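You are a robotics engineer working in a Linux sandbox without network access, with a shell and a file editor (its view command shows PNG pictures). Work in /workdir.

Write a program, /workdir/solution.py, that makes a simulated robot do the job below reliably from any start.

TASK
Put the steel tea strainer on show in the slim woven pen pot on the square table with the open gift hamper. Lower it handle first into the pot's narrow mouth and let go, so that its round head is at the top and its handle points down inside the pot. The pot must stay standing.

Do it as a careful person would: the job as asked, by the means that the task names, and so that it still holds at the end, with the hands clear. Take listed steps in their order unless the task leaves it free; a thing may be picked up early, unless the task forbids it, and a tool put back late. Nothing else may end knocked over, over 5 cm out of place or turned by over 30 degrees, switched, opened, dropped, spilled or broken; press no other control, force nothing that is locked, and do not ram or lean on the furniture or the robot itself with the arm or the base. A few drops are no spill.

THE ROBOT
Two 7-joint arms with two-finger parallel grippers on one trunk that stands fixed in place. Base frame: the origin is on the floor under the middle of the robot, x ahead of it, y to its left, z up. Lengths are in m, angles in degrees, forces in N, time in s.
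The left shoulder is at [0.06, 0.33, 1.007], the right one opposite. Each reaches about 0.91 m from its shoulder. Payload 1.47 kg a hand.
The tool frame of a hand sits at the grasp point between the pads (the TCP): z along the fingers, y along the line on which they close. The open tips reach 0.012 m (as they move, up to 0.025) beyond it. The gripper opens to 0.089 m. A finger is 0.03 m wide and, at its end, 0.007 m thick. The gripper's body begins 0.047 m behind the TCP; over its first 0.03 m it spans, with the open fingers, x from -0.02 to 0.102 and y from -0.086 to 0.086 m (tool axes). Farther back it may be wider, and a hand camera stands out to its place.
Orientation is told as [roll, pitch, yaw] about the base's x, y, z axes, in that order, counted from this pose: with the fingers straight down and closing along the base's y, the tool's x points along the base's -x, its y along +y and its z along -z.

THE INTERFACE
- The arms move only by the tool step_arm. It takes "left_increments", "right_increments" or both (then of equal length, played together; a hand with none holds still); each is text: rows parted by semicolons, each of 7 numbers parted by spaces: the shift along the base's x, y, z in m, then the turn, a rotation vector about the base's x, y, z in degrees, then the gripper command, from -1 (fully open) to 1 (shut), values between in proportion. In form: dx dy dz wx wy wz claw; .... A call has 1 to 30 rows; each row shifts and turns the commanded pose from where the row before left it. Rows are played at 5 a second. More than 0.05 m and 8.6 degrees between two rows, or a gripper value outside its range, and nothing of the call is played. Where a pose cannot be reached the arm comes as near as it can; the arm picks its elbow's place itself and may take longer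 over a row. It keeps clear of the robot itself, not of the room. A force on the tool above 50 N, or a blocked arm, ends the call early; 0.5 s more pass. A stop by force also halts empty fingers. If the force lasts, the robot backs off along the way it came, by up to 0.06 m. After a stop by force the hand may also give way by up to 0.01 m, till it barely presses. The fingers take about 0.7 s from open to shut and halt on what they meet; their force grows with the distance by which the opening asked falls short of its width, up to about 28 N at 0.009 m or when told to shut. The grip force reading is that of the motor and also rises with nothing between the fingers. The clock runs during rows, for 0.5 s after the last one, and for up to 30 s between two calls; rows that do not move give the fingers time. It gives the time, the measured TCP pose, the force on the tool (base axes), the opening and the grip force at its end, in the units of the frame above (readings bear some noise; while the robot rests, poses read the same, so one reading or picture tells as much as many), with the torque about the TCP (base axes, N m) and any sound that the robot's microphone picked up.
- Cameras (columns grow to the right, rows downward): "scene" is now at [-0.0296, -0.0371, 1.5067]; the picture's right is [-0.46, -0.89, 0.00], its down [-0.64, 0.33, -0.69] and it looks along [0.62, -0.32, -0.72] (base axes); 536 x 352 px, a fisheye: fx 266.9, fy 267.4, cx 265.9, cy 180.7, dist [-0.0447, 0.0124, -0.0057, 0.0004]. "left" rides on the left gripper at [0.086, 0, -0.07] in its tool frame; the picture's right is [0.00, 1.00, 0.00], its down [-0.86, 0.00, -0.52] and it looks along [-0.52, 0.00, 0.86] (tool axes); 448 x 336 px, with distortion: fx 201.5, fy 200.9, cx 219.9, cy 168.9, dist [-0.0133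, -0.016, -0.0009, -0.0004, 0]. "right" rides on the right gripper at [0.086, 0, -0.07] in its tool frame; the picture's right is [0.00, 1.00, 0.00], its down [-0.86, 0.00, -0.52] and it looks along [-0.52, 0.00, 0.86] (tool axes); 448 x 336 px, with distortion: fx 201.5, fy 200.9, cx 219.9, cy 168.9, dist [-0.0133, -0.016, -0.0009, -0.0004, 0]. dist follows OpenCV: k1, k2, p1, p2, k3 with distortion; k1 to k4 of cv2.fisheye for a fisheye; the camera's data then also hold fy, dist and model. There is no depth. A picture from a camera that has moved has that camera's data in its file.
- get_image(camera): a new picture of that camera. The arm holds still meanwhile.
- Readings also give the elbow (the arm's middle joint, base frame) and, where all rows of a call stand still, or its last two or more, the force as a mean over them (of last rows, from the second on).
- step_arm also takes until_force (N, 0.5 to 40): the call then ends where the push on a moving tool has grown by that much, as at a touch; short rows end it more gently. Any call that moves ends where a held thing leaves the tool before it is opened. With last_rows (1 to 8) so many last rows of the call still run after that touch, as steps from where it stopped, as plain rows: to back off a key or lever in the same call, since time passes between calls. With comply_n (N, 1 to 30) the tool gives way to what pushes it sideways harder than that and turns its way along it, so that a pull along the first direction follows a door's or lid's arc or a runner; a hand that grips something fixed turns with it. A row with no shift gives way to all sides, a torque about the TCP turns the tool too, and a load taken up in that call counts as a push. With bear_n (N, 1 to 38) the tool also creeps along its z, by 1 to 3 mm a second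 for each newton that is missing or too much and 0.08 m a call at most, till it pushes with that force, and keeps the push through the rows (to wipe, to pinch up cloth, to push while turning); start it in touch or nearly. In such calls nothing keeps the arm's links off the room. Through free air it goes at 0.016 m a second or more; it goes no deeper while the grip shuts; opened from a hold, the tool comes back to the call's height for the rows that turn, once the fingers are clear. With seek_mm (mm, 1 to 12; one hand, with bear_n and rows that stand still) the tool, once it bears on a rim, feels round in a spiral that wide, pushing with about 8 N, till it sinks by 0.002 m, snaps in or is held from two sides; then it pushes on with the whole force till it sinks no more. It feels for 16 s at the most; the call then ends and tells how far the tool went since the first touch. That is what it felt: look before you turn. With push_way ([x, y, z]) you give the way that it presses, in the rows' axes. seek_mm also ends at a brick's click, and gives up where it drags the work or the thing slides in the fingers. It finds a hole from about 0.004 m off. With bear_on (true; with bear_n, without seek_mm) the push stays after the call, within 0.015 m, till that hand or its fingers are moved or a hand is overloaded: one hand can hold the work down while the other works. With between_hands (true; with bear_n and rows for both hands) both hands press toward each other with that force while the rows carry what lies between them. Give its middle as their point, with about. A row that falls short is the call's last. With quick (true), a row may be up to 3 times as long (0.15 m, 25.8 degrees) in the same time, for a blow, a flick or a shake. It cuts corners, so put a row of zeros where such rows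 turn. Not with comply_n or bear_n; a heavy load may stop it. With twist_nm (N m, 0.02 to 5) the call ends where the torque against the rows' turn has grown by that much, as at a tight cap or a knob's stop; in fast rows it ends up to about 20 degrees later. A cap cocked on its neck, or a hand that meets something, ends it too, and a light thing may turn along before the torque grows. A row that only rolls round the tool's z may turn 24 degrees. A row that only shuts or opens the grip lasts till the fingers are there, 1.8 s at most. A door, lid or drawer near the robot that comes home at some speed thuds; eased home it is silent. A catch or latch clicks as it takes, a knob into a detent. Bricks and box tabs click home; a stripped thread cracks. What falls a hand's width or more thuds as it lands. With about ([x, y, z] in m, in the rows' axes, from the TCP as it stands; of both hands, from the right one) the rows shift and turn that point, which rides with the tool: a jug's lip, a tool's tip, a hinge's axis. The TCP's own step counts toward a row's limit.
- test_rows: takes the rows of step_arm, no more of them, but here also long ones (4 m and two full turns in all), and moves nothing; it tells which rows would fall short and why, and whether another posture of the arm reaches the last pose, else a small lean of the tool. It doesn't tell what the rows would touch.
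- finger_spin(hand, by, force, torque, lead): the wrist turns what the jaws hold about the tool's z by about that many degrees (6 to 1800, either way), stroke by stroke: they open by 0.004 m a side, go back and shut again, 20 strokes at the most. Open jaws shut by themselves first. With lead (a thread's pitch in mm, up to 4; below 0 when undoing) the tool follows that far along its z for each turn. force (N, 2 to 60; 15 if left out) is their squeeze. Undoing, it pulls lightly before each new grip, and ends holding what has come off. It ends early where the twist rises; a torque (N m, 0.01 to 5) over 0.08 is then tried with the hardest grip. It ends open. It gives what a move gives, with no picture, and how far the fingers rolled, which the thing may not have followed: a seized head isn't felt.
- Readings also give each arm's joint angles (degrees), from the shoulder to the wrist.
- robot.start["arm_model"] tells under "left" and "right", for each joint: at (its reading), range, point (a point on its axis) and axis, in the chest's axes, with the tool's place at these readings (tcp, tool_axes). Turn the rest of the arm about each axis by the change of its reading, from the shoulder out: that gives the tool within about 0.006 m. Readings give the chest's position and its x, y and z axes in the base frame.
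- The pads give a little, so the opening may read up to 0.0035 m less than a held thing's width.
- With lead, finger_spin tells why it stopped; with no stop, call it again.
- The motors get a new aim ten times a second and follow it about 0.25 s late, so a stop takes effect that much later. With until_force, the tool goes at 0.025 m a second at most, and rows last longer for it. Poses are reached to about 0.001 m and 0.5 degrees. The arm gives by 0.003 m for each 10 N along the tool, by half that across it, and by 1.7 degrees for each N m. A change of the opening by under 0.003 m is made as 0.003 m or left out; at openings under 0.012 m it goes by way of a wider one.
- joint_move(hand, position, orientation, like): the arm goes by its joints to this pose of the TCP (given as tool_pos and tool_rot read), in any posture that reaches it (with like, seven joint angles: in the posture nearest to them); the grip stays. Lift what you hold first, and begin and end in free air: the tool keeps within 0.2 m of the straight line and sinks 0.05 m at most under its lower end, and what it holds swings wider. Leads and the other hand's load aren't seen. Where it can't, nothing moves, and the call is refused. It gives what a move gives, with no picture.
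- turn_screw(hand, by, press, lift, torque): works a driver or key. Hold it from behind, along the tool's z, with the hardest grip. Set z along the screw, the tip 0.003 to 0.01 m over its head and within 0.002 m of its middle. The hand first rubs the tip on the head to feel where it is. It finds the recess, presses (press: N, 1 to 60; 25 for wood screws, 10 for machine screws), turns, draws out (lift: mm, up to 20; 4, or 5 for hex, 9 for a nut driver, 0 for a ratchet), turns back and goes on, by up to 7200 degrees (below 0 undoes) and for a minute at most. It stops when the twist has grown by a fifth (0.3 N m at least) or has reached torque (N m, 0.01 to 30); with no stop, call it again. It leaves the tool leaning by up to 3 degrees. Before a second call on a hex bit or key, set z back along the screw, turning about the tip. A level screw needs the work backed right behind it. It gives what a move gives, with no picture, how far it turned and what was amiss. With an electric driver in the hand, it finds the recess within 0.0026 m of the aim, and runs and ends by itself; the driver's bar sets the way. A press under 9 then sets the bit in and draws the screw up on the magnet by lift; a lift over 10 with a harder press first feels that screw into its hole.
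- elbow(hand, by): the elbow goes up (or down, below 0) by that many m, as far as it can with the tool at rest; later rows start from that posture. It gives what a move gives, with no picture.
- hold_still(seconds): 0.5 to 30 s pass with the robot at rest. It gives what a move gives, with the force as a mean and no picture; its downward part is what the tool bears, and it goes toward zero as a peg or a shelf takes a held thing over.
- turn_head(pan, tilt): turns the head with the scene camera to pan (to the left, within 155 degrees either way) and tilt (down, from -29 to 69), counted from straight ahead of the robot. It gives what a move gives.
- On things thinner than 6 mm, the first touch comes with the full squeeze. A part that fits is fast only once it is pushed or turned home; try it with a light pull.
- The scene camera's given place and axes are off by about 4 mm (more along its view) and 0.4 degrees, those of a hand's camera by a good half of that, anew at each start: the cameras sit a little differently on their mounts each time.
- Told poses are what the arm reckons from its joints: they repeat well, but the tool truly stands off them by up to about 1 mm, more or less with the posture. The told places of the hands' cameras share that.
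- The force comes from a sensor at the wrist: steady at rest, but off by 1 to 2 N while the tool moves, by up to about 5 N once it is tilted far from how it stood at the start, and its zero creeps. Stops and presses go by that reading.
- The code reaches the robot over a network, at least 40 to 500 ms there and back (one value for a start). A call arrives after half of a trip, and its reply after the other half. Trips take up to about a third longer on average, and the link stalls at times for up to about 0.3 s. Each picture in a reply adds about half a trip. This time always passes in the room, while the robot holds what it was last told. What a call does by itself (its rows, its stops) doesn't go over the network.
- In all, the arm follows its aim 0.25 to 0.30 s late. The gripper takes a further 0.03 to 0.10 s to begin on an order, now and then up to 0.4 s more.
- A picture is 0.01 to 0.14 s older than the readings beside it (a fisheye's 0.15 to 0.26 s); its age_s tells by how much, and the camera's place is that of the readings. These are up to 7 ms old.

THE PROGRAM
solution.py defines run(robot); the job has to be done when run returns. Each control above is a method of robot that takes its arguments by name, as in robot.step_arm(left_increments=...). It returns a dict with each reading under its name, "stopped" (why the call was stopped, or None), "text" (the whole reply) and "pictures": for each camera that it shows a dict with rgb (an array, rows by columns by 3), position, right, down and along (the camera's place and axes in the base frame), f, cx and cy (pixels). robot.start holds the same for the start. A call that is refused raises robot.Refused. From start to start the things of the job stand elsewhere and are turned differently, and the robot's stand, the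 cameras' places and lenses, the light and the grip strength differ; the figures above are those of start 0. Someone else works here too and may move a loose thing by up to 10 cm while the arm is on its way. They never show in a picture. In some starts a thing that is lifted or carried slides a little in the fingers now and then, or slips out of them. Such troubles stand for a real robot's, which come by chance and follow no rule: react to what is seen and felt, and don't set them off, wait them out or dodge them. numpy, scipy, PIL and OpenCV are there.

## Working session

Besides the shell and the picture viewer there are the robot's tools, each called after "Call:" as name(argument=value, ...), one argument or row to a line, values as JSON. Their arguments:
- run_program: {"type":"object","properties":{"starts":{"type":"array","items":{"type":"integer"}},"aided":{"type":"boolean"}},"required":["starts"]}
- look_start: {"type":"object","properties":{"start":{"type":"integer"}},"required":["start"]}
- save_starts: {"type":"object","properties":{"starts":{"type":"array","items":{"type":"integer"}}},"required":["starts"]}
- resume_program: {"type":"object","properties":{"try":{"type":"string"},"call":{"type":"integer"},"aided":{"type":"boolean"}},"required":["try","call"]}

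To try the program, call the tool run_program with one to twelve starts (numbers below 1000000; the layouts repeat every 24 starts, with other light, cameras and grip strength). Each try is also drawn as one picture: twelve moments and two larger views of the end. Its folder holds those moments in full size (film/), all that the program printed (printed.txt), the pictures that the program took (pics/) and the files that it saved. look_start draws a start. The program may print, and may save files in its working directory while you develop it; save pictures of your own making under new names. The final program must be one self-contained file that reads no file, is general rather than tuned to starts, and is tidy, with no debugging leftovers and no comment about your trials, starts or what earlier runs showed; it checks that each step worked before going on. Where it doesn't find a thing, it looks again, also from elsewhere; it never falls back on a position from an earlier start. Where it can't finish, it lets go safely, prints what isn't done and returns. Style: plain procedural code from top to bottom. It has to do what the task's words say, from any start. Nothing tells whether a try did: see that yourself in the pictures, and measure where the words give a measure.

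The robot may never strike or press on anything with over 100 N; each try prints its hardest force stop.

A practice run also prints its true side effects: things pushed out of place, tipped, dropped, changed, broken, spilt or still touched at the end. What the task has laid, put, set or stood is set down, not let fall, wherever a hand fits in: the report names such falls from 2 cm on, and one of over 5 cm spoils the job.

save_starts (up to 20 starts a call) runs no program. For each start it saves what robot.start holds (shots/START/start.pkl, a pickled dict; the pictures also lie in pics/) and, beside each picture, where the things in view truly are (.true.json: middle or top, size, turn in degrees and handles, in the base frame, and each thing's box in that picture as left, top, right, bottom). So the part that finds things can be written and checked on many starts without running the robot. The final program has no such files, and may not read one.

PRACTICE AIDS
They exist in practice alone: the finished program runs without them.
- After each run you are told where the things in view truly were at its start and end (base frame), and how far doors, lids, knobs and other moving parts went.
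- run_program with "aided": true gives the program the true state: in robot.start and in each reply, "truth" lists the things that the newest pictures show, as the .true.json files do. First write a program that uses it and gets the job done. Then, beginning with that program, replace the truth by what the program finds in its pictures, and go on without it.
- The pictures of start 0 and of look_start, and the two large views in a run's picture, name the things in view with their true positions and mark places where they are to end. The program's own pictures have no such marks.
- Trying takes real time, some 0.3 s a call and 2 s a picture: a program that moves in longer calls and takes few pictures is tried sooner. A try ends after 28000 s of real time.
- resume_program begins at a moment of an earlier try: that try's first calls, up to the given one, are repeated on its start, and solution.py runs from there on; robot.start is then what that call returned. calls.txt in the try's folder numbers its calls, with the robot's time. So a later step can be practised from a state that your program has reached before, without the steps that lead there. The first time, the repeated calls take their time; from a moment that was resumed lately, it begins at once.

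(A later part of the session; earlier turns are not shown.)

```bash
cd /workdir && ls && wc -l main.py dev.py && cat main.py
```

```text
aid.py
aided1.py
aided2.py
base.py
chain.py
ctl.py
data.py
dev.py
ev.py
fit1.py
kin.py
lib.py
main.py
mont.py
pics
plan1.py
reach.py
runs
sheet.py
shots
show.py
solution.py
start0
summ.sh
t.py
tab.py
vis.py
  584 main.py
   55 dev.py
  639 total
"""Stand the tea strainer, handle first, in the woven pen pot.

The left hand picks the strainer up by its handle and holds it upright. The right hand takes it
over by the ring, which leaves the whole handle free, and lowers it into the pot while the left
hand's camera watches from the side.

Poses are 4 x 4 matrices in the base frame, lengths in m, angles in degrees. The strainer's frame
sits in the middle of its ring, with x along the handle and z out of the bowl's open side.
"""
import cv2
import numpy as np
from scipy.spatial.transform import Rotation

UP = np.array([0.0, 0.0, 1.0])
FINGERS_DOWN = np.diag([-1.0, 1.0, -1.0])
OPEN = 0.089
CLEAR_HEIGHT = 1.0

HANDLE_END = 0.139
HANDLE_GRIP = 0.06
RESTING_SLOPE = 14
POT_DEPTH = 0.122

CIRCLE = np.array([[np.cos(a), np.sin(a), 0] for a in np.radians(range(0, 360, 10))])
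HEAD = np.vstack([CIRCLE * radius - UP * depth for radius, depth in
                  [(0.035, -0.005), (0.035, -0.001), (0.031, 0.012), (0.029, 0.022), (0.02, 0.03)]])
WIRES = np.array([[x, y, 0] for x in np.arange(0.05, 0.16, 0.003) for y in (-0.0075, 0.0075)])
CELL = 0.003

now = {}
jaws = {'left': OPEN, 'right': OPEN}


class Setback(Exception):
    """A step did not work out; the job is taken up again from what the hands then hold."""


# ---------------------------------------------------------------- poses

def pose(position, axes=np.eye(3)):
    result = np.eye(4)
    result[:3, :3], result[:3, 3] = axes, position
    return result


def heading(azimuth, dip=0):
    azimuth, dip = np.radians([azimuth, dip])
    return np.array([np.cos(azimuth) * np.cos(dip), np.sin(azimuth) * np.cos(dip), -np.sin(dip)])


def azimuth_of(vector):
    return np.degrees(np.arctan2(vector[1], vector[0]))


def facing(position, z, x=UP):
    """The pose whose z is given and whose x lies as near as it can to the given one."""
    y = np.cross(z, x)
    y = y / np.linalg.norm(y)
    return pose(position, np.column_stack([np.cross(y, z), y, z]))


def turned(axes, *angles):
    return pose([0, 0, 0], Rotation.from_euler(axes, np.squeeze(angles), degrees=True).as_matrix())


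def backed(hand_pose, distance):
    return hand_pose @ pose([0, 0, -distance])


def raised(any_pose, height):
    return pose(UP * height) @ any_pose


def gap(start, goal):
    """The shift and the turn (a rotation vector) that lead from one pose to another."""
    turn = Rotation.from_matrix(goal[:3, :3] @ start[:3, :3].T).as_rotvec(degrees=True)
    return goal[:3, 3] - start[:3, 3], turn


def near(one, other, distance, angle):
    shift, turn = gap(one, other)
    return np.linalg.norm(shift) < distance and np.linalg.norm(turn) < angle


def transform(poses, points):
    return points @ np.swapaxes(poses[..., :3, :3], -1, -2) + poses[..., None, :3, 3]


# ---------------------------------------------------------------- arms

def tool(hand):
    axes = Rotation.from_euler('xyz', now[hand + '_tool_rot'], degrees=True).as_matrix()
    return pose(now[hand + '_tool_pos'], axes @ FINGERS_DOWN)


def play(robot, hand, steps, **options):
    claw = 1 - 2 * jaws[hand] / OPEN
    rows = ';'.join(' '.join('%.5f' % value for value in [*step, claw]) for step in steps)
    now.update(robot.step_arm(**{hand + '_increments': rows}, **options))
    dev_move(hand)  # DEV


def move(robot, hand, goal, touch=None):
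    """Go straight to the goal. With touch (N) a contact may end the move; tells if it arrived."""
    shift, turn = gap(tool(hand), goal)
    rows = int(min(29, 1 + max(np.linalg.norm(shift) / (0.003 if touch else 0.025), np.linalg.norm(turn) / 6)))
    steps = [np.r_[shift, turn] / rows] * rows + [np.zeros(6)]
    play(robot, hand, steps, **({'until_force': touch} if touch else {}))
    arrived = near(tool(hand), goal, 0.004, 3)
    if not arrived and not touch:
        raise Setback('the %s hand fell short (%s)' % (hand, now['stopped'] or 'out of reach'))
    return arrived


def set_jaws(robot, hand, width):
    jaws[hand] = width
    play(robot, hand, [np.zeros(6)] * 2)


def holds(hand):
    """Whether the left hand has the handle, or the right hand the ring."""
    least, most = (0.0015, 0.008) if hand == 'left' else (0.057, 0.073)
    return jaws[hand] == 0 and least < now[hand + '_opening'] < most


def check_hold(hand):
    if not holds(hand):
        raise Setback('the %s hand does not hold the strainer' % hand)


def arm_at(model, angles):
    """The tool's pose, and each joint's axis and place, at these joint angles."""
    link, axes, places = pose(now['chest position'], np.transpose(now['chest axes'])), [], []
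    turns = np.array(model['axis']) * (angles - model['at'])[:, None]
    turns = Rotation.from_rotvec(turns, degrees=True).as_matrix()
    for axis, point, turn in zip(model['axis'], model['point'], turns):
        axes.append(link[:3, :3] @ axis)
        places.append(link[:3, :3] @ point + link[:3, 3])
        link = link @ pose(point - turn @ point, turn)
    return link @ pose(model['tcp'], np.transpose(model['tool_axes'])), np.array(axes), np.array(places)


def rehearse(model, angles, route):
    """Follow a route on the arm's model: the last joint angles and the least room left to a joint."""
    low, high = np.transpose(model['range'])
    low[1] = -15  # with the upper arm upright, the shoulder may swing either way
    room = np.inf
    for goal in route:
        shift, turn = gap(arm_at(model, angles)[0], goal)
        steps = int(1 + max(np.linalg.norm(shift) / 0.02, np.linalg.norm(turn) / 5))
        for steps_left in [*range(steps, 0, -1), 1, 1]:
            here, axes, places = arm_at(model, angles)
            shift, turn = gap(here, goal)
            error = np.r_[shift, 0.3 * np.radians(turn)] / steps_left
            jacobian = np.vstack([np.cross(axes, here[:3, 3] - places).T, 0.3 * axes.T])
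            damped = jacobian @ jacobian.T + 1e-4 * np.eye(6)
            angles = angles + np.degrees(jacobian.T @ np.linalg.solve(damped, error))
            elbow_out = abs(places[3, 1] - places[0, 1])
            room = min(room, *(angles - low), *(high - angles), 200 * (0.3 - elbow_out))
        if np.linalg.norm(error) > 0.002:
            room = -np.inf
    return angles, room


def take_posture(robot, hand, route):
    """Go to the route's first pose in a posture from which the joints can follow all of it."""
    model, present = now['arm_model'][hand], np.array(now[hand + '_joint angles'])
    seeds = [np.array([-swing, 40.0, swing, 100, wrist, 30, -wrist])
             for swing in (-30, 0, 30, 60) for wrist in (-90, -45, 0, 45, 90)]
    choices = []
    for seed in [present] + seeds:
        angles = rehearse(model, seed, route[:1])[0]
        room = rehearse(model, angles, route)[1]
        choices.append((min(room, 30) - 0.03 * np.abs(angles - present).max(), room, angles))
    rotation = Rotation.from_matrix(route[0][:3, :3] @ FINGERS_DOWN).as_euler('xyz', degrees=True)
    for _, room, angles in sorted(choices, key=lambda choice: -choice[0]):
        dev_print('posture', hand, np.round(room), np.round(angles))  # DEV
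        if room < 2:
            continue
        try:
            if np.abs(angles - present).max() > 2:
                now.update(robot.joint_move(hand=hand, position=route[0][:3, 3].tolist(),
                                            orientation=rotation.tolist(), like=angles.tolist()))
                dev_move(hand)  # DEV
            return
        except robot.Refused:
            dev_print('REFUSED')  # DEV
            continue
    raise Setback('the %s arm cannot reach all that it has to' % hand)


def within_reach(hand, goal):
    """Whether the arm gets to this pose with some length to spare."""
    model = now['arm_model'][hand]
    return rehearse(model, np.array([0.0, 40, 0, 100, 0, 30, 0]), [backed(goal, -0.03)])[1] > -np.inf


# ---------------------------------------------------------------- pictures

def look(robot, hand):
    """A picture from a hand's camera, as log brightness, log green/red and log blue/red."""
    picture = robot.get_image(camera=hand)['pictures'][hand]
    lens = np.array([[picture['f'], 0, picture['cx']], [0, picture['fy'], picture['cy']], [0, 0, 1]])
    rgb = cv2.undistort(np.float32(picture['rgb']), lens, np.array(picture['dist'], float))
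    rgb = cv2.GaussianBlur(rgb, (0, 0), 0.6)
    red, green, blue = cv2.split(np.log(rgb + 8))
    colour = np.dstack([(red + green + blue) / 3, green - red, blue - red])
    return {'eye': np.array(picture['position']), 'focal': picture['f'], 'rgb': rgb, 'colour': colour,
            'matrix': lens @ np.array([picture['right'], picture['down'], picture['along']]),
            'pale': blue - red, 'steel': colour @ np.float32([-0.5, 2, 0.6])}


def carried(view, hand_pose):
    """The view in the frame of a hand that stood at this pose."""
    eye = transform(np.linalg.inv(hand_pose), view['eye'][None])[0]
    return {**view, 'eye': eye, 'matrix': view['matrix'] @ hand_pose[:3, :3]}


def changes(view, background):
    """The view with what differs from a picture taken from the same place marked as steel."""
    return {**view, 'steel': np.linalg.norm(view['rgb'] - background['rgb'], axis=2) / 255}


def pixels(view, points):
    scaled = np.float32((points - view['eye']) @ view['matrix'].T)
    return scaled[..., :2] / np.maximum(scaled[..., 2:], 1e-3)


def read(image, places):
    return cv2.remap(image, places, None, cv2.INTER_LINEAR, borderValue=(np.nan,) * 4)


def ramp(value, zero, one):
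    return np.clip((value - zero) / (one - zero), 0, 1)


def around(image, inner, outer):
    """For each cell of a top view, the mean over a ring round it."""
    reach = int(outer / CELL) + 1
    radius = np.hypot(*np.mgrid[-reach:reach + 1, -reach:reach + 1]) * CELL
    kernel = np.float32((radius >= inner) & (radius <= outer))
    return cv2.filter2D(image, -1, kernel / kernel.sum())


def like_bowl(light, green, blue):
    """A grey disc, neither black nor white, on a warm ground."""
    grey = ramp(blue, -0.7, -0.35) * ramp(green, 0.1, 0) * ramp(light, 3.3, 3.8) * ramp(light, 5.1, 4.85)
    return around(grey, 0, 0.031) * ramp(around(ramp(blue, -0.4, -0.6), 0.038, 0.048), 0.3, 0.9)


def like_mouth(light, green, blue):
    """A narrow, lit ring of wicker round a darker hollow of wicker."""
    wicker = ramp(np.abs(green - 0.47 * blue), 0.15, 0.07) * ramp(np.abs(blue + 0.83), 0.4, 0.25)
    lit = wicker * ramp(light, 3.6, 4.2)
    hollow = ramp(around(light, 0.031, 0.037) - around(light, 0, 0.025), 0, 0.8)
    hollow *= ramp(around(wicker, 0, 0.025), 0.2, 0.7)
    return around(lit, 0.031, 0.037) * hollow * (1 - 0.5 * around(lit, 0.042, 0.05))


def search(views, likeness, middle, span, layer=0.008):
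    """The point within span of the middle that all views show most like the thing, and how like."""
    xs, ys, zs = (np.arange(centre - half, centre + half, step)
                  for centre, half, step in zip(middle, span, (CELL, CELL, layer)))
    best = (-1, None)
    for z in zs:
        plane = np.stack(np.broadcast_arrays(xs[:, None], ys, z), -1)
        total = count = 0
        for view in views:
            top_view = read(view['colour'], pixels(view, plane))
            inside = cv2.erode(np.uint8(np.isfinite(top_view[..., 0])), np.ones((21, 21)))
            total = total + inside * likeness(*cv2.split(np.nan_to_num(top_view)))
            count = count + inside
        score = total / np.maximum(count, 0.7 * len(views))
        if score.max() > best[0]:
            best = (score.max(), plane.reshape(-1, 3)[score.argmax()])
    return best


def head_match(view, poses):
    """How much greyer the picture is just inside the head's outline than outside, for each pose."""
    outward = np.float32(CIRCLE[:, :2])
    points = pixels(view, transform(poses, HEAD))
    corners = np.take_along_axis(points, (points @ outward.T).argmax(1)[..., None], 1)
    sides = np.roll(corners, -1, 1) - corners
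    normals = (outward + np.roll(outward, -1, 0)) / 2
    step = np.float32(max(1.5, 0.0015 * view['focal'] / np.linalg.norm(poses[0, :3, 3] - view['eye'])))
    contrast = 0
    for share in (0.17, 0.5, 0.83):
        edge = corners + share * sides + normals
        drop = read(view['pale'], edge - step * normals) - read(view['pale'], edge + step * normals)
        contrast = contrast + np.nan_to_num(np.tanh(drop / 0.3)) / 3
    lengths = np.linalg.norm(sides, axis=2) + 1e-6
    return (contrast * lengths).sum(1) / lengths.sum(1)


def handle_match(view, poses):
    """How well thin lines of steel run along the handle's wires and stop at its end, for each pose."""
    points = transform(poses, WIRES)
    rays = points - view['eye']
    across = np.cross(rays, poses[:, None, :3, 0])
    width = np.maximum(0.003, 2.2 * np.linalg.norm(rays, axis=2, keepdims=True) / view['focal'])
    across *= width / np.linalg.norm(across, axis=2, keepdims=True)
    on, left, right = (read(view['steel'], pixels(view, points + side * across)) for side in (0, -1, 1))
    ridge = np.nan_to_num(np.tanh((on - (left + right) / 2) / 0.05))
    on_handle = WIRES[:, 0] < HANDLE_END
    return (ridge[:, on_handle].sum(1) - ridge[:, ~on_handle].clip(0).sum(1)) / on_handle.sum()


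def fit(heads, handles, start, spread, pivot=np.eye(4), rounds=8):
    """The strainer's pose that best matches these views of its head and of its handle.

    Poses are tried round the start; spread gives their shifts and turns in the pivot's frame.
    """
    random, spread = np.random.default_rng(0), np.array(spread)
    best, width = np.zeros(6), np.ones(6)
    for _ in range(rounds):
        tries = np.vstack([best, best + width * random.standard_normal((299, 6))])
        moves = np.tile(np.eye(4), (len(tries), 1, 1))
        moves[:, :3, 3] = (tries * spread)[:, :3]
        moves[:, :3, :3] = Rotation.from_rotvec((tries * spread)[:, 3:], degrees=True).as_matrix()
        poses = start @ pivot @ moves @ np.linalg.inv(pivot)
        matches = [head_match(view, poses) for view in heads] + [handle_match(view, poses) for view in handles]
        scores = np.mean(matches, axis=0) - 0.004 * (tries ** 2).sum(1)
        order = np.argsort(-scores)[:20]
        best, width = tries[order[0]], 0.3 * width + 0.7 * tries[order].std(0)
    return poses[order[0]]


def match(heads, handles, strainer):
    """The mean match of the head and that of the handle at one pose."""
    return [np.mean([measure(view, strainer[None])[0] for view in views] or [0])
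            for measure, views in ((head_match, heads), (handle_match, handles))]


def unmoved(view, before, mouth):
    """Whether two pictures from one place show the weave of the pot's wall in the same spot."""
    toward = azimuth_of(view['eye'] - mouth)
    wall = np.array([[mouth + 0.036 * heading(toward + side) - UP * depth for side in range(-60, 61, 4)]
                     for depth in np.arange(0.01, 0.1, 0.002)])
    weaves = [np.nan_to_num(read(each['colour'], pixels(view, wall))[..., 0]) for each in (view, before)]
    one, other = ((weave - cv2.blur(weave, (7, 7))).ravel() for weave in weaves)
    dev_print('  weave %.2f' % np.corrcoef(one, other)[0, 1])  # DEV
    return np.corrcoef(one, other)[0, 1] > 0.5


# ---------------------------------------------------------------- the steps

def lookout(hand, forward=0.0, outward=0.0):
    """A pose high over the space in front of the robot, with the camera looking down on it."""
    side = 1 if hand == 'left' else -1
    return facing([0.62 + forward, side * (0.2 + outward), CLEAR_HEIGHT], heading(-20 * side, 50))


def survey(robot):
    """Find the lying strainer and the pot's mouth, from more places if the first ones don't do."""
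    for hand in jaws:
        take_posture(robot, hand, [lookout(hand)])
        if jaws[hand] < OPEN:
            set_jaws(robot, hand, OPEN)
    level = turned('y', -RESTING_SLOPE)
    for places in ([(0, 0), (0, 0.07), (0.07, 0.03)], [(0.1, -0.05), (0.1, 0.1), (0.03, -0.05)],
                   [(-0.05, 0.15), (0.05, 0.2), (-0.05, 0.05)]):
        views = []
        for place in places:
            for hand in jaws:
                move(robot, hand, lookout(hand, *place))
                views.append(look(robot, hand))
        mouth_match, mouth = search(views, like_mouth, [0.72, 0, 0.76], [0.35, 0.5, 0.1])
        bowl_match, bowl = search(views, like_bowl, [0.72, 0, mouth[2] - 0.09], [0.35, 0.5, 0.025])
        guesses = [fit(views, views, pose(bowl) @ turned('ZY', yaw, RESTING_SLOPE),
                       [0.003, 0.003, 0.004, 0, 0, 8], level, rounds=5) for yaw in range(0, 360, 20)]
        strainer = max(guesses, key=lambda guess: sum(match(views, views, guess)))
        dev_pot('survey %.2f' % mouth_match, mouth)  # DEV
        dev_fit('survey %.2f' % bowl_match, strainer, match(views, views, strainer))  # DEV
        if mouth_match > 0.35 and bowl_match > 0.5 and match(views, views, strainer)[1] > 0.1:
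            return strainer, mouth
    raise Setback('the strainer or the pot is not to be seen')


def pick_route(strainer):
    """The left hand's way to the handle: two places to look from, then in low from the side."""
    yaw = azimuth_of(strainer[:3, 0])
    spot, inward = (strainer @ [HANDLE_GRIP, 0, 0, 1])[:3], heading(yaw - 90)
    grasp = facing(spot - 0.009 * inward + 0.0143 * UP, heading(yaw - 90, 40), heading(yaw))
    steep = facing(spot, heading(yaw - 90, 55), heading(yaw))
    beside = pose(-0.03 * inward) @ grasp
    return [backed(steep, 0.15), backed(grasp, 0.08), raised(beside, 0.01), beside, grasp]


def handle_hold():
    """How the strainer lies in the left hand once the pads have turned its handle flat."""
    return facing([0, 0, 0.014], np.array([0, 1, 0]), [0.94, 0, 0.34]) @ pose([-HANDLE_GRIP, 0, 0])


def ring_grasp(strainer, dip=33):
    """The right hand's pose across the ring, from behind the bowl and with the handle hanging free."""
    along, out = strainer[:3, 0], strainer[:3, 2]
    fingers = along * np.sin(np.radians(dip)) + out * np.cos(np.radians(dip))
    return backed(facing(strainer[:3, 3], fingers, -along), 0.006)


def upright(position, azimuth):
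    return facing(position, heading(azimuth), -UP)


def meeting_place(strainer):
    """Where the strainer changes hands: upright over its own place, as far as the right arm reaches."""
    meeting = upright(strainer[:3, 3] + 0.2 * UP, 45)
    for _ in range(15):
        if within_reach('right', ring_grasp(meeting)):
            break
        meeting = backed(meeting, 0.01)
    return meeting


def watch_pose(mouth):
    """Where the left hand's camera sees the pot's mouth and the space above it."""
    return facing(mouth - 0.19 * heading(-43) + 0.15 * UP, heading(-55, 20), heading(35))


def pot_side(mouth):
    """The azimuth from which the right hand comes to the pot."""
    shoulder = arm_at(now['arm_model']['right'], np.zeros(7))[2][0]
    return azimuth_of(mouth - shoulder)


def waiting_place(mouth):
    """Where the strainer hangs short of the pot, so that both cameras see the mouth."""
    side = pot_side(mouth)
    return upright(mouth - 0.12 * heading(side) + (HANDLE_END + 0.075) * UP, side + 15)


def prepare(robot, strainer, mouth, meeting):
    """Give both arms a posture from which they can go through the whole job."""
    route, offer = pick_route(strainer), meeting @ np.linalg.inv(handle_hold())
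    route += [raised(route[-1], 0.06), offer, backed(offer, 0.08), raised(backed(offer, 0.08), 0.08)]
    take_posture(robot, 'left', [lookout('left')] + route + [watch_pose(mouth)])
    over = upright(mouth, pot_side(mouth))
    stations = [meeting, raised(meeting, 0.1), waiting_place(mouth), raised(over, 0.17), raised(over, 0.02)]
    route = [backed(ring_grasp(meeting, 15), 0.09)] + [ring_grasp(station) for station in stations]
    take_posture(robot, 'right', [lookout('right')] + route)


def pick_up(robot, strainer):
    """Take the handle with the left hand, making sure at each stop that it still lies there."""
    level, close_views = turned('y', -RESTING_SLOPE), []
    for stop in range(3):
        if stop == 2:
            set_jaws(robot, 'left', 0.03)
        move(robot, 'left', pick_route(strainer)[stop])
        close, far = look(robot, 'left'), look(robot, 'right')
        fresh = fit([far], [close], strainer, [0.004, 0.004, 0.002, 0, 0, 2], level)
        head, handle = match([far], [close], fresh)
        dev_fit('stop %d' % stop, fresh, (head, handle))  # DEV
        if head < 0.3 or handle < 0.15 or not near(fresh, strainer, 0.012, 8):
            raise Setback('the strainer is not where it was')
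        close_views.append(close)
        strainer = fit(close_views[:2] + [far], close_views, fresh, [0.003, 0.003, 0.003, 0, 0, 2], level)
        dev_fit('  all', strainer, match(close_views[:2], close_views, strainer))  # DEV
    above, beside, grasp = pick_route(strainer)[2:]
    move(robot, 'left', above)
    move(robot, 'left', raised(beside, -0.009), touch=2.5)
    ground = max(tool('left')[2, 3] + 0.002 - beside[2, 3], -0.004)
    dev_print('ground %.4f' % ground)  # DEV
    move(robot, 'left', raised(beside, ground))
    move(robot, 'left', raised(grasp, ground), touch=4)
    dev_hold('left', 'before')  # DEV
    set_jaws(robot, 'left', 0)
    check_hold('left')
    move(robot, 'left', raised(tool('left'), 0.06))
    check_hold('left')
    dev_hold('left', 'lifted')  # DEV


def hand_over(robot, meeting):
    """Hold the strainer upright with the left hand and take it by the ring with the right."""
    move(robot, 'left', meeting @ np.linalg.inv(handle_hold()))
    check_hold('left')
    strainer, views = tool('left') @ handle_hold(), []
    for dip, distance in ((15, 0.09), (33, 0.06), (33, 0)):
        if not move(robot, 'right', backed(ring_grasp(strainer, dip), distance), touch=None if distance else 5):
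            raise Setback('the right hand met something on its way to the ring')
        check_hold('left')
        views.append(look(robot, 'right'))
        strainer = fit(views, [], strainer, [0.006, 0.002, 0.002, 0, 0, 6], pose([HANDLE_GRIP, 0, 0]))
        dev_fit('offer', strainer, [match([v], [], strainer)[0] for v in views])  # DEV
        if match(views[-1:], [], strainer)[0] < 0.2:
            raise Setback('the strainer is not to be seen in the left hand')
    move(robot, 'right', ring_grasp(strainer), touch=5)
    set_jaws(robot, 'right', 0)
    check_hold('right')
    set_jaws(robot, 'left', 0.04)
    check_hold('right')
    move(robot, 'left', backed(tool('left'), 0.08))
    move(robot, 'right', raised(tool('right'), 0.1))


def measure_hold(robot, hold, side_views):
    """How the strainer sits in the right hand, from its own camera and the left one's side views."""
    check_hold('right')
    own = [carried(look(robot, 'right'), tool('right'))]
    hold = fit(own, side_views, hold, [0.005, 0.001, 0.005, 4, 6, 4], rounds=10)
    dev_fit('hold', tool('right') @ hold, match(own, [], hold)[:1] + [match([], [v], hold)[1] for v in side_views])  # DEV
    if match([], side_views[-1:], hold)[1] < 0.25:
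        raise Setback('the handle is not to be seen below the right hand')
    return hold


def lower_into_pot(robot, mouth):
    """Bring the handle over the mouth, lower it to the pot's floor and let go. Gives the mouth."""
    hold = np.linalg.inv(ring_grasp(np.eye(4)))
    move(robot, 'right', waiting_place(mouth) @ np.linalg.inv(hold))
    check_hold('right')
    move(robot, 'left', raised(tool('left'), max(0, mouth[2] + 0.16 - tool('left')[2, 3])))
    jaws['left'] = OPEN
    move(robot, 'left', watch_pose(mouth))
    first, first_pose = look(robot, 'left'), tool('right')
    mouth_match, mouth = search([first, look(robot, 'right')], like_mouth, mouth, [0.17, 0.17, 0.012], 0.003)
    dev_pot('close %.2f' % mouth_match, mouth)  # DEV
    if mouth_match < 0.25:
        raise Setback('the pot is not to be seen')
    over = upright(mouth, pot_side(mouth))
    for tip_height in (0.05, 0.025, 0.012, -0.03):
        goal = raised(over, HANDLE_END + tip_height) @ np.linalg.inv(hold)
        if not move(robot, 'right', goal, touch=3 if tip_height < 0.02 else None):
            raise Setback('the handle met something at the mouth')
        view = look(robot, 'left')
        if not unmoved(view, first, mouth):
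            raise Setback('the pot is not where it was')
        side_views = [carried(changes(first, view), first_pose), carried(changes(view, first), tool('right'))]
        measured = measure_hold(robot, hold, side_views)
        hold = measured if tip_height > 0 else hold
    goal = raised(over, HANDLE_END - POT_DEPTH + 0.004) @ np.linalg.inv(hold)
    move(robot, 'right', goal, touch=3)
    if not near(tool('right'), goal, 0.014, 5):
        raise Setback('the handle does not go down into the pot')
    dev_fit('down', tool('right') @ hold, [], robot)  # DEV
    set_jaws(robot, 'right', 0.085)
    move(robot, 'right', raised(backed(tool('right'), 0.1), 0.02))
    return mouth


def stands_in_pot(robot, mouth):
    """Whether both cameras show the strainer's head on top of the standing pot."""
    views = [look(robot, hand) for hand in jaws]
    standing = upright(mouth + (HANDLE_END - POT_DEPTH) * UP, pot_side(mouth))
    strainer = fit(views, [], standing, [0.004, 0.008, 0.008, 20, 8, 8], pose([HANDLE_END, 0, 0]), rounds=10)
    dev_fit('end', strainer, [match([v], [], strainer)[0] for v in views])  # DEV
    return match(views, [], strainer)[0] > 0.25


def withdraw(robot):
    """Bring both hands up and clear, an empty one backing out first."""
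    for hand in sorted(jaws, key=holds):
        if not holds(hand):
            set_jaws(robot, hand, max(jaws[hand], 0.036 if hand == 'left' else 0.085))
            if tool(hand)[2, 3] < CLEAR_HEIGHT - 0.05:
                move(robot, hand, backed(tool(hand), 0.07), touch=15)
        move(robot, hand, raised(tool(hand), max(0, CLEAR_HEIGHT - 0.04 - tool(hand)[2, 3])), touch=15)


def run(robot):
    now.update(robot.start)
    robot = dev_start(robot)  # DEV
    for _ in range(6):
        try:
            if not holds('left') and not holds('right'):
                strainer, mouth = survey(robot)
                meeting = meeting_place(strainer)
                prepare(robot, strainer, mouth, meeting)
                pick_up(robot, strainer)
            if not holds('right'):
                hand_over(robot, meeting)
            mouth = lower_into_pot(robot, mouth)
            if not stands_in_pot(robot, mouth):
                raise Setback('the strainer is not to be seen in the pot')
            withdraw(robot)
            print('The strainer stands in the pen pot.')
            return
        except Setback as setback:
            print('Setback:', setback)
            dev_print('SETBACK', setback)  # DEV
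            withdraw(robot)
    print('Not done: the strainer is not in the pen pot.')
```

```bash
cd /workdir && cat dev.py ev.py && ls runs
```

```text
# ---- dev
import pickle, builtins, types
from scipy.optimize import least_squares
Rot=Rotation
DEV={'log':[],'T':{}}
def dev_print(*a):
    with open('log.txt','a') as f: builtins.print(*a,file=f)
def dev_move(hand):
    dev_print(' ',hand[0],now['time_s'],now[hand+'_tool_pos'],np.round(now[hand+'_joint angles']).astype(int).tolist(),now[hand+'_opening'],now[hand+'_force'],(now['stopped'] or '')[:90])
    DEV['T'].update({t['name']:t for t in now.get('truth',[])})
def dev_start(robot):
    def get_image(camera):
        x=robot.get_image(camera=camera); DEV['T'].update({t['name']:t for t in x.get('truth',[])})
        DEV['log'].append(dict(tag='',cam=camera,pic=x['pictures'][camera],truth=x.get('truth',[]),left=tool('left'),right=tool('right'),lo=now['left_opening'],ro=now['right_opening'],t=now['time_s']))
        pickle.dump(DEV['log'],open('log.pkl','wb'))
        return x
    return types.SimpleNamespace(get_image=get_image,step_arm=robot.step_arm,joint_move=robot.joint_move,Refused=robot.Refused,start=robot.start,test_rows=robot.test_rows)
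def dev_tag(tag,**kw):
    for e in DEV['log']:
        if not e['tag']: e['tag']=tag; e.update(kw)
    pickle.dump(DEV['log'],open('log.pkl','wb'))
def dev_pot(tag,m):
    dev_tag('pot '+tag,mouth=m); t=DEV['T'].get('woven pen pot')
    dev_print('POT',tag,np.round(m,3),'err',np.round((m-[*t['centre'][:2],0.745])*1000,1) if t else '')
def dev_fit(tag,T,sc,robot=None):
    dev_tag(tag,fit=T); t=DEV['T'].get('tea strainer'); e=''
    if t:
        H,F=true_pose(t,T[:3,:3]); e='err ring %s tip %s'%tuple(np.round(F.T@x*1000).astype(int) for x in (T[:3,3]-H,T[:3,3]+.139*T[:3,0]-H-.139*F[:,0]))
        if robot: e+=' foot %s'%t['foot_top_z']
    dev_print('FIT',tag,np.round(T[:3,3],3),np.round(T[:3,0],2),' '.join('%.2f'%s for s in sc),e)
OBJ=np.array([[-np.cos(np.radians(14)),0,-np.sin(np.radians(14))],[0,-1,0],[-np.sin(np.radians(14)),0,np.cos(np.radians(14))]]).T
def true_pose(t,guess=None):
    """ring centre and frame (h, s, n) from a truth record"""
    c=np.array(t['centre']); hd=np.array(t['handles'][0])-c
    def res(w):
        R=Rot.from_rotvec(w).as_matrix()
        r=list((R@[-0.0405,0,-0.0098]-hd)/0.0006)
        r.append((np.degrees(np.arccos(np.clip(R[2,2],-1,1)))-t['tilt'])/0.5)
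        r.append((np.abs(R[2])@t['size']-np.ptp(t['foot_top_z']))/0.001)
        a=np.radians(t['yaw']); r.append((R[1,0]*np.cos(a)-R[0,0]*np.sin(a))/0.008 if abs(R[2,0])<0.9 else 0)
        if guess is not None: r+=list(Rot.from_matrix(R@OBJ@guess.T).as_rotvec()/0.5)
        return r
    inits=[Rot.from_matrix(guess@OBJ.T).as_rotvec()] if guess is not None else []
    inits+=[Rot.from_euler('xz',[a,t['yaw']],degrees=True).as_rotvec() for a in (5,70,-70,170)]
    best=min((least_squares(res,w) for w in inits),key=lambda s:s.cost)
    R=Rot.from_rotvec(best.x).as_matrix()
    return c+R@[0.045,0,0.011],R@OBJ
def dev_hold(hand,tag):
    t=DEV['T'].get('tea strainer')
    if not t: return
    g=(tool(hand)@handle_hold())[:3,:3] if tag!='before' else None
    rel=np.linalg.inv(tool(hand))@pose(*true_pose(t,g)); k=-rel[0,3]/rel[0,0]
    dev_print('HOLD',tag,np.round(np.r_[k,(rel[:3,3]+k*rel[:3,0])[1:]],4),'%.2f'%rel[2,0],now[hand+'_opening'])
import pickle,glob,sys,types,numpy as np,cv2
import solution as S
from lib import grid
def load(pat):
    for r in sorted(glob.glob('runs/'+pat)):
        L=pickle.load(open(r+'/log.pkl','rb')); T={}
        for e in L:
            T={**T,**{t['name']:t for t in e.get('truth',[])}}; e['T']=T
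        yield r[5:],L
def view(e):
    return S.look(types.SimpleNamespace(get_image=lambda camera:{'pictures':{camera:e['pic']}}),e['cam'])
def true(e,guess=None):
    H,F=S.true_pose(e['T']['tea strainer'],e['fit'][:3,:3] if guess is None and 'fit' in e else guess); return S.pose(H,F)
MODEL=np.vstack([S.CIRCLE*0.035,S.WIRES[S.WIRES[:,0]<.139][::3],S.HEAD[108:144:3]])
def show(e,poses=(),size=(430,330),zoom=True,text='',v=None,img=None,gamma=0.75):
    v=v or view(e); p=e['pic']; K=np.array([[p['f'],0,p['cx']],[0,p['fy'],p['cy']],[0,0,1]])
    im=cv2.undistort(np.ascontiguousarray(p['rgb'][:,:,::-1]),K,np.array(p['dist'],float)) if img is None else img
    uvs=[S.pixels(v,S.transform(T,MODEL)) for T in poses]
    if zoom and uvs:
        lo,hi=uvs[0].min(0)-15,uvs[0].max(0)+15; k=min(size[0]/(hi-lo)[0],size[1]/(hi-lo)[1]); c=(lo+hi)/2
    else: k=min(size[0]/448,size[1]/336); c=np.array([224,168])
    M=np.array([[k,0,size[0]/2-k*c[0]],[0,k,size[1]/2-k*c[1]]],float); im=cv2.warpAffine(im,M,size,flags=cv2.INTER_CUBIC)
    im=(255*(im/255.)**gamma).astype(np.uint8)
    for uv,col in zip(uvs,[(0,255,0),(255,0,255),(255,255,0)]):
        for q in uv*k+M[:,2]: cv2.circle(im,(int(q[0]),int(q[1])),1,col,-1)
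    cv2.putText(im,'%s %s %s'%(e['tag'],e['cam'],text),(3,12),0,0.45,(0,255,255),1); return im
003_start0
004_start0
005_start1
006_start4
007_start11
007_start3
008_start14
008_start2
008_start21
008_start23
008_start8
008_start9
009_start10
009_start12
009_start13
009_start15
009_start16
009_start17
009_start18
009_start19
009_start20
009_start5
009_start6
009_start7
010_start10
010_start5
010_start9
011_start1
011_start10
011_start11
011_start14
011_start19
011_start21
011_start22
011_start8
```

```bash
cd /workdir && for s in 10 21; do echo "== $s"; grep -v '^  [lr] ' runs/011_start$s/log.txt; done
```

```text
== 10
posture left 33.0 [-80.  18.  92. 129. -38.  15.  19.]
posture right 38.0 [-78.  25.  92. 127. -52.  20.  29.]
POT survey 0.68 [ 0.67  -0.125  0.748] err [0. 4. 3.]
FIT survey 0.80 [0.605 0.041 0.663] [ 0.7   0.68 -0.24] 0.58 0.71 err ring [2 2 3] tip [ 2 -1  3]
posture left 28.0 [-78.  25.  92. 127. -52.  20.  29.]
posture right 26.0 [-83.  11.  95. 130. -18.  11.   5.]
FIT stop 0 [0.605 0.04  0.662] [ 0.69  0.69 -0.24] 0.65 0.78 err ring [2 1 1] tip [2 0 1]
FIT   all [0.603 0.039 0.662] [ 0.7   0.68 -0.24] 0.63 0.76 err ring [0 2 1] tip [ 0 -1  1]
FIT stop 1 [0.61  0.036 0.667] [ 0.71  0.66 -0.24] 0.17 0.39 err ring [ 1 28  5] tip [ 1 17  6]
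SETBACK the strainer is not where it was
posture left 38.0 [-78.  25.  92. 127. -52.  20.  29.]
posture right 33.0 [-80.  18.  92. 129. -38.  15.  19.]
POT survey 0.61 [ 0.67  -0.125  0.748] err [0. 4. 3.]
FIT survey 0.73 [0.63  0.018 0.663] [ 0.65  0.72 -0.24] 0.59 0.48 err ring [2 1 3] tip [2 1 3]
posture left 29.0 [-78.  23.  91. 127. -49.  18.  27.]
posture right 26.0 [-83.  11.  95. 130. -18.  11.   5.]
FIT stop 0 [0.627 0.018 0.66 ] [ 0.69  0.68 -0.24] 0.60 0.68 err ring [ 1  3 -1] tip [ 1 -5 -1]
FIT   all [0.627 0.018 0.66 ] [ 0.69  0.68 -0.24] 0.64 0.66 err ring [ 1  2 -1] tip [ 1 -5 -1]
FIT stop 1 [0.627 0.019 0.659] [ 0.71  0.66 -0.24] 0.62 0.67 err ring [ 2  3 -2] tip [ 1 -9 -2]
FIT   all [0.627 0.018 0.66 ] [ 0.7   0.67 -0.24] 0.55 0.58 err ring [ 1  3 -1] tip [ 1 -6  0]
FIT stop 2 [0.627 0.018 0.659] [ 0.71  0.66 -0.24] 0.61 0.62 err ring [ 1  3 -2] tip [ 1 -9 -1]
FIT   all [0.627 0.019 0.661] [ 0.7   0.67 -0.24] 0.54 0.57 err ring [1 3 0] tip [ 1 -6  0]
ground 0.0009
HOLD before [ 0.0618 -0.0057  0.0172] 0.12 0.0296
HOLD lifted [0.0612 0.0016 0.0287] -0.28 0.0027
FIT offer [0.632 0.015 0.853] [-0.01  0.01 -1.  ] 0.31 err ring [31 49  0] tip [-17 -56   0]
FIT offer [0.633 0.015 0.853] [ 0.  0. -1.] 0.30 0.13 err ring [32 48  1] tip [-19 -59   1]
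SETBACK the strainer is not to be seen in the left hand
FIT offer [0.632 0.015 0.853] [-0.06  0.06 -1.  ] 0.30 err ring [31 49  0] tip [-11 -51   0]
FIT offer [0.632 0.015 0.853] [-0.06  0.06 -1.  ] 0.30 0.11 err ring [31 49  1] tip [-10 -51   1]
SETBACK the strainer is not to be seen in the left hand
FIT offer [0.631 0.015 0.854] [-0.06  0.06 -1.  ] 0.31 err ring [31 51 -1] tip [-11 -49   0]
FIT offer [0.632 0.014 0.854] [-0.07  0.06 -1.  ] 0.31 0.09 err ring [30 50 -1] tip [-12 -49   0]
SETBACK the strainer is not to be seen in the left hand
FIT offer [0.635 0.014 0.864] [-0.04  0.04 -1.  ] 0.20 err ring [30 64  1] tip [-31 -52   2]
FIT offer [0.632 0.01  0.858] [-0.05  0.05 -1.  ] 0.19 0.14 err ring [33 58 -4] tip [-27 -56  -3]
SETBACK the strainer is not to be seen in the left hand
FIT offer [0.634 0.012 0.849] [-0.08  0.08 -0.99] 0.26 err ring [43 55  0] tip [-27 -66   0]
FIT offer [0.637 0.01  0.848] [-0.14  0.13 -0.98] 0.20 0.13 err ring [39 52  1] tip [-21 -62   1]
SETBACK the strainer is not to be seen in the left hand
== 21
posture left 38.0 [-78.  25.  92. 127. -52.  20.  29.]
posture right 33.0 [-80.  18.  92. 129. -38.  15.  19.]
POT survey 0.44 [0.61  0.076 0.748] err [6. 0. 3.]
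FIT survey 0.81 [0.578 0.279 0.653] [ 0.7   0.67 -0.24] 0.41 0.46 err ring [ 4 -6 -8] tip [ 4 -8 -8]
posture left 13.0 [-40.  -2.  54. 130.  24.  12. -27.]
posture right 16.0 [-80.  17.  92. 129. -36.  14.  18.]
FIT stop 0 [0.581 0.282 0.657] [ 0.69  0.68 -0.24] 0.39 0.79 err ring [ 6 -5 -2] tip [ 6 -7 -2]
FIT   all [0.579 0.284 0.661] [ 0.7   0.68 -0.24] 0.61 0.73 err ring [ 5 -3  1] tip [ 5 -5  1]
FIT stop 1 [0.572 0.281 0.658] [ 0.72  0.64 -0.24] 0.12 0.12 err ring [ 6 32 -3] tip [ 5 17 -3]
SETBACK the strainer is not where it was
posture left 33.0 [-80.  18.  92. 129. -38.  15.  19.]
posture right 32.0 [-80.  17.  92. 129. -35.  14.  17.]
POT survey 0.41 [0.61  0.076 0.748] err [6. 0. 3.]
FIT survey 0.73 [0.6  0.25 0.67] [ 0.64  0.72 -0.24] 0.50 0.49 err ring [-1 -9  9] tip [-1 -8  9]
posture left 14.0 [-24.  -1.  38. 130.  22.  12. -26.]
posture right 21.0 [-83.  11.  95. 130. -18.  11.   5.]
FIT stop 0 [0.593 0.254 0.665] [ 0.66  0.71 -0.24] 0.68 0.60 err ring [-1 -1  4] tip [-1 -2  4]
FIT   all [0.597 0.258 0.661] [ 0.66  0.71 -0.24] 0.64 0.55 err ring [ 5 -2  1] tip [ 5 -4  2]
FIT stop 1 [0.595 0.259 0.66 ] [ 0.71  0.66 -0.24] 0.68 0.61 err ring [4 0 0] tip [  4 -11   1]
FIT   all [0.596 0.258 0.659] [ 0.71  0.67 -0.24] 0.59 0.33 err ring [ 5 -2 -1] tip [  4 -12   0]
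FIT stop 2 [0.595 0.258 0.658] [ 0.71  0.66 -0.24] 0.64 0.57 err ring [ 5 -1 -2] tip [  4 -13  -1]
FIT   all [0.596 0.258 0.658] [ 0.71  0.66 -0.24] 0.56 0.40 err ring [ 5 -2 -2] tip [  4 -13  -1]
ground 0.0033
HOLD before [ 0.0641 -0.0058  0.0151] 0.17 0.0296
HOLD lifted [0.0665 0.0026 0.0251] 0.01 0.003
FIT offer [0.594 0.249 0.885] [ 0.03 -0.02 -1.  ] 0.19 err ring [94 92 -2] tip [-74 -44  -3]
SETBACK the strainer is not to be seen in the left hand
FIT offer [0.598 0.243 0.86 ] [-0.03  0.03 -1.  ] 0.30 err ring [82 68 -6] tip [-75 -70  -7]
FIT offer [0.597 0.241 0.861] [-0.03  0.03 -1.  ] 0.32 0.03 err ring [82 69 -7] tip [-75 -69  -8]
SETBACK the strainer is not to be seen in the left hand
FIT offer [0.604 0.253 0.872] [-0.01  0.01 -1.  ] 0.15 err ring [90 78  5] tip [-77 -58   5]
SETBACK the strainer is not to be seen in the left hand
FIT offer [0.597 0.25  0.876] [ 0.01 -0.02 -1.  ] 0.17 err ring [97 80 -2] tip [-80 -54  -1]
SETBACK the strainer is not to be seen in the left hand
FIT offer [0.599 0.243 0.86 ] [-0.03  0.03 -1.  ] 0.33 err ring [97 64 -5] tip [-91 -66  -6]
FIT offer [0.599 0.243 0.86 ] [-0.03  0.02 -1.  ] 0.32 0.04 err ring [96 64 -3] tip [-92 -66  -4]
SETBACK the strainer is not to be seen in the left hand
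```

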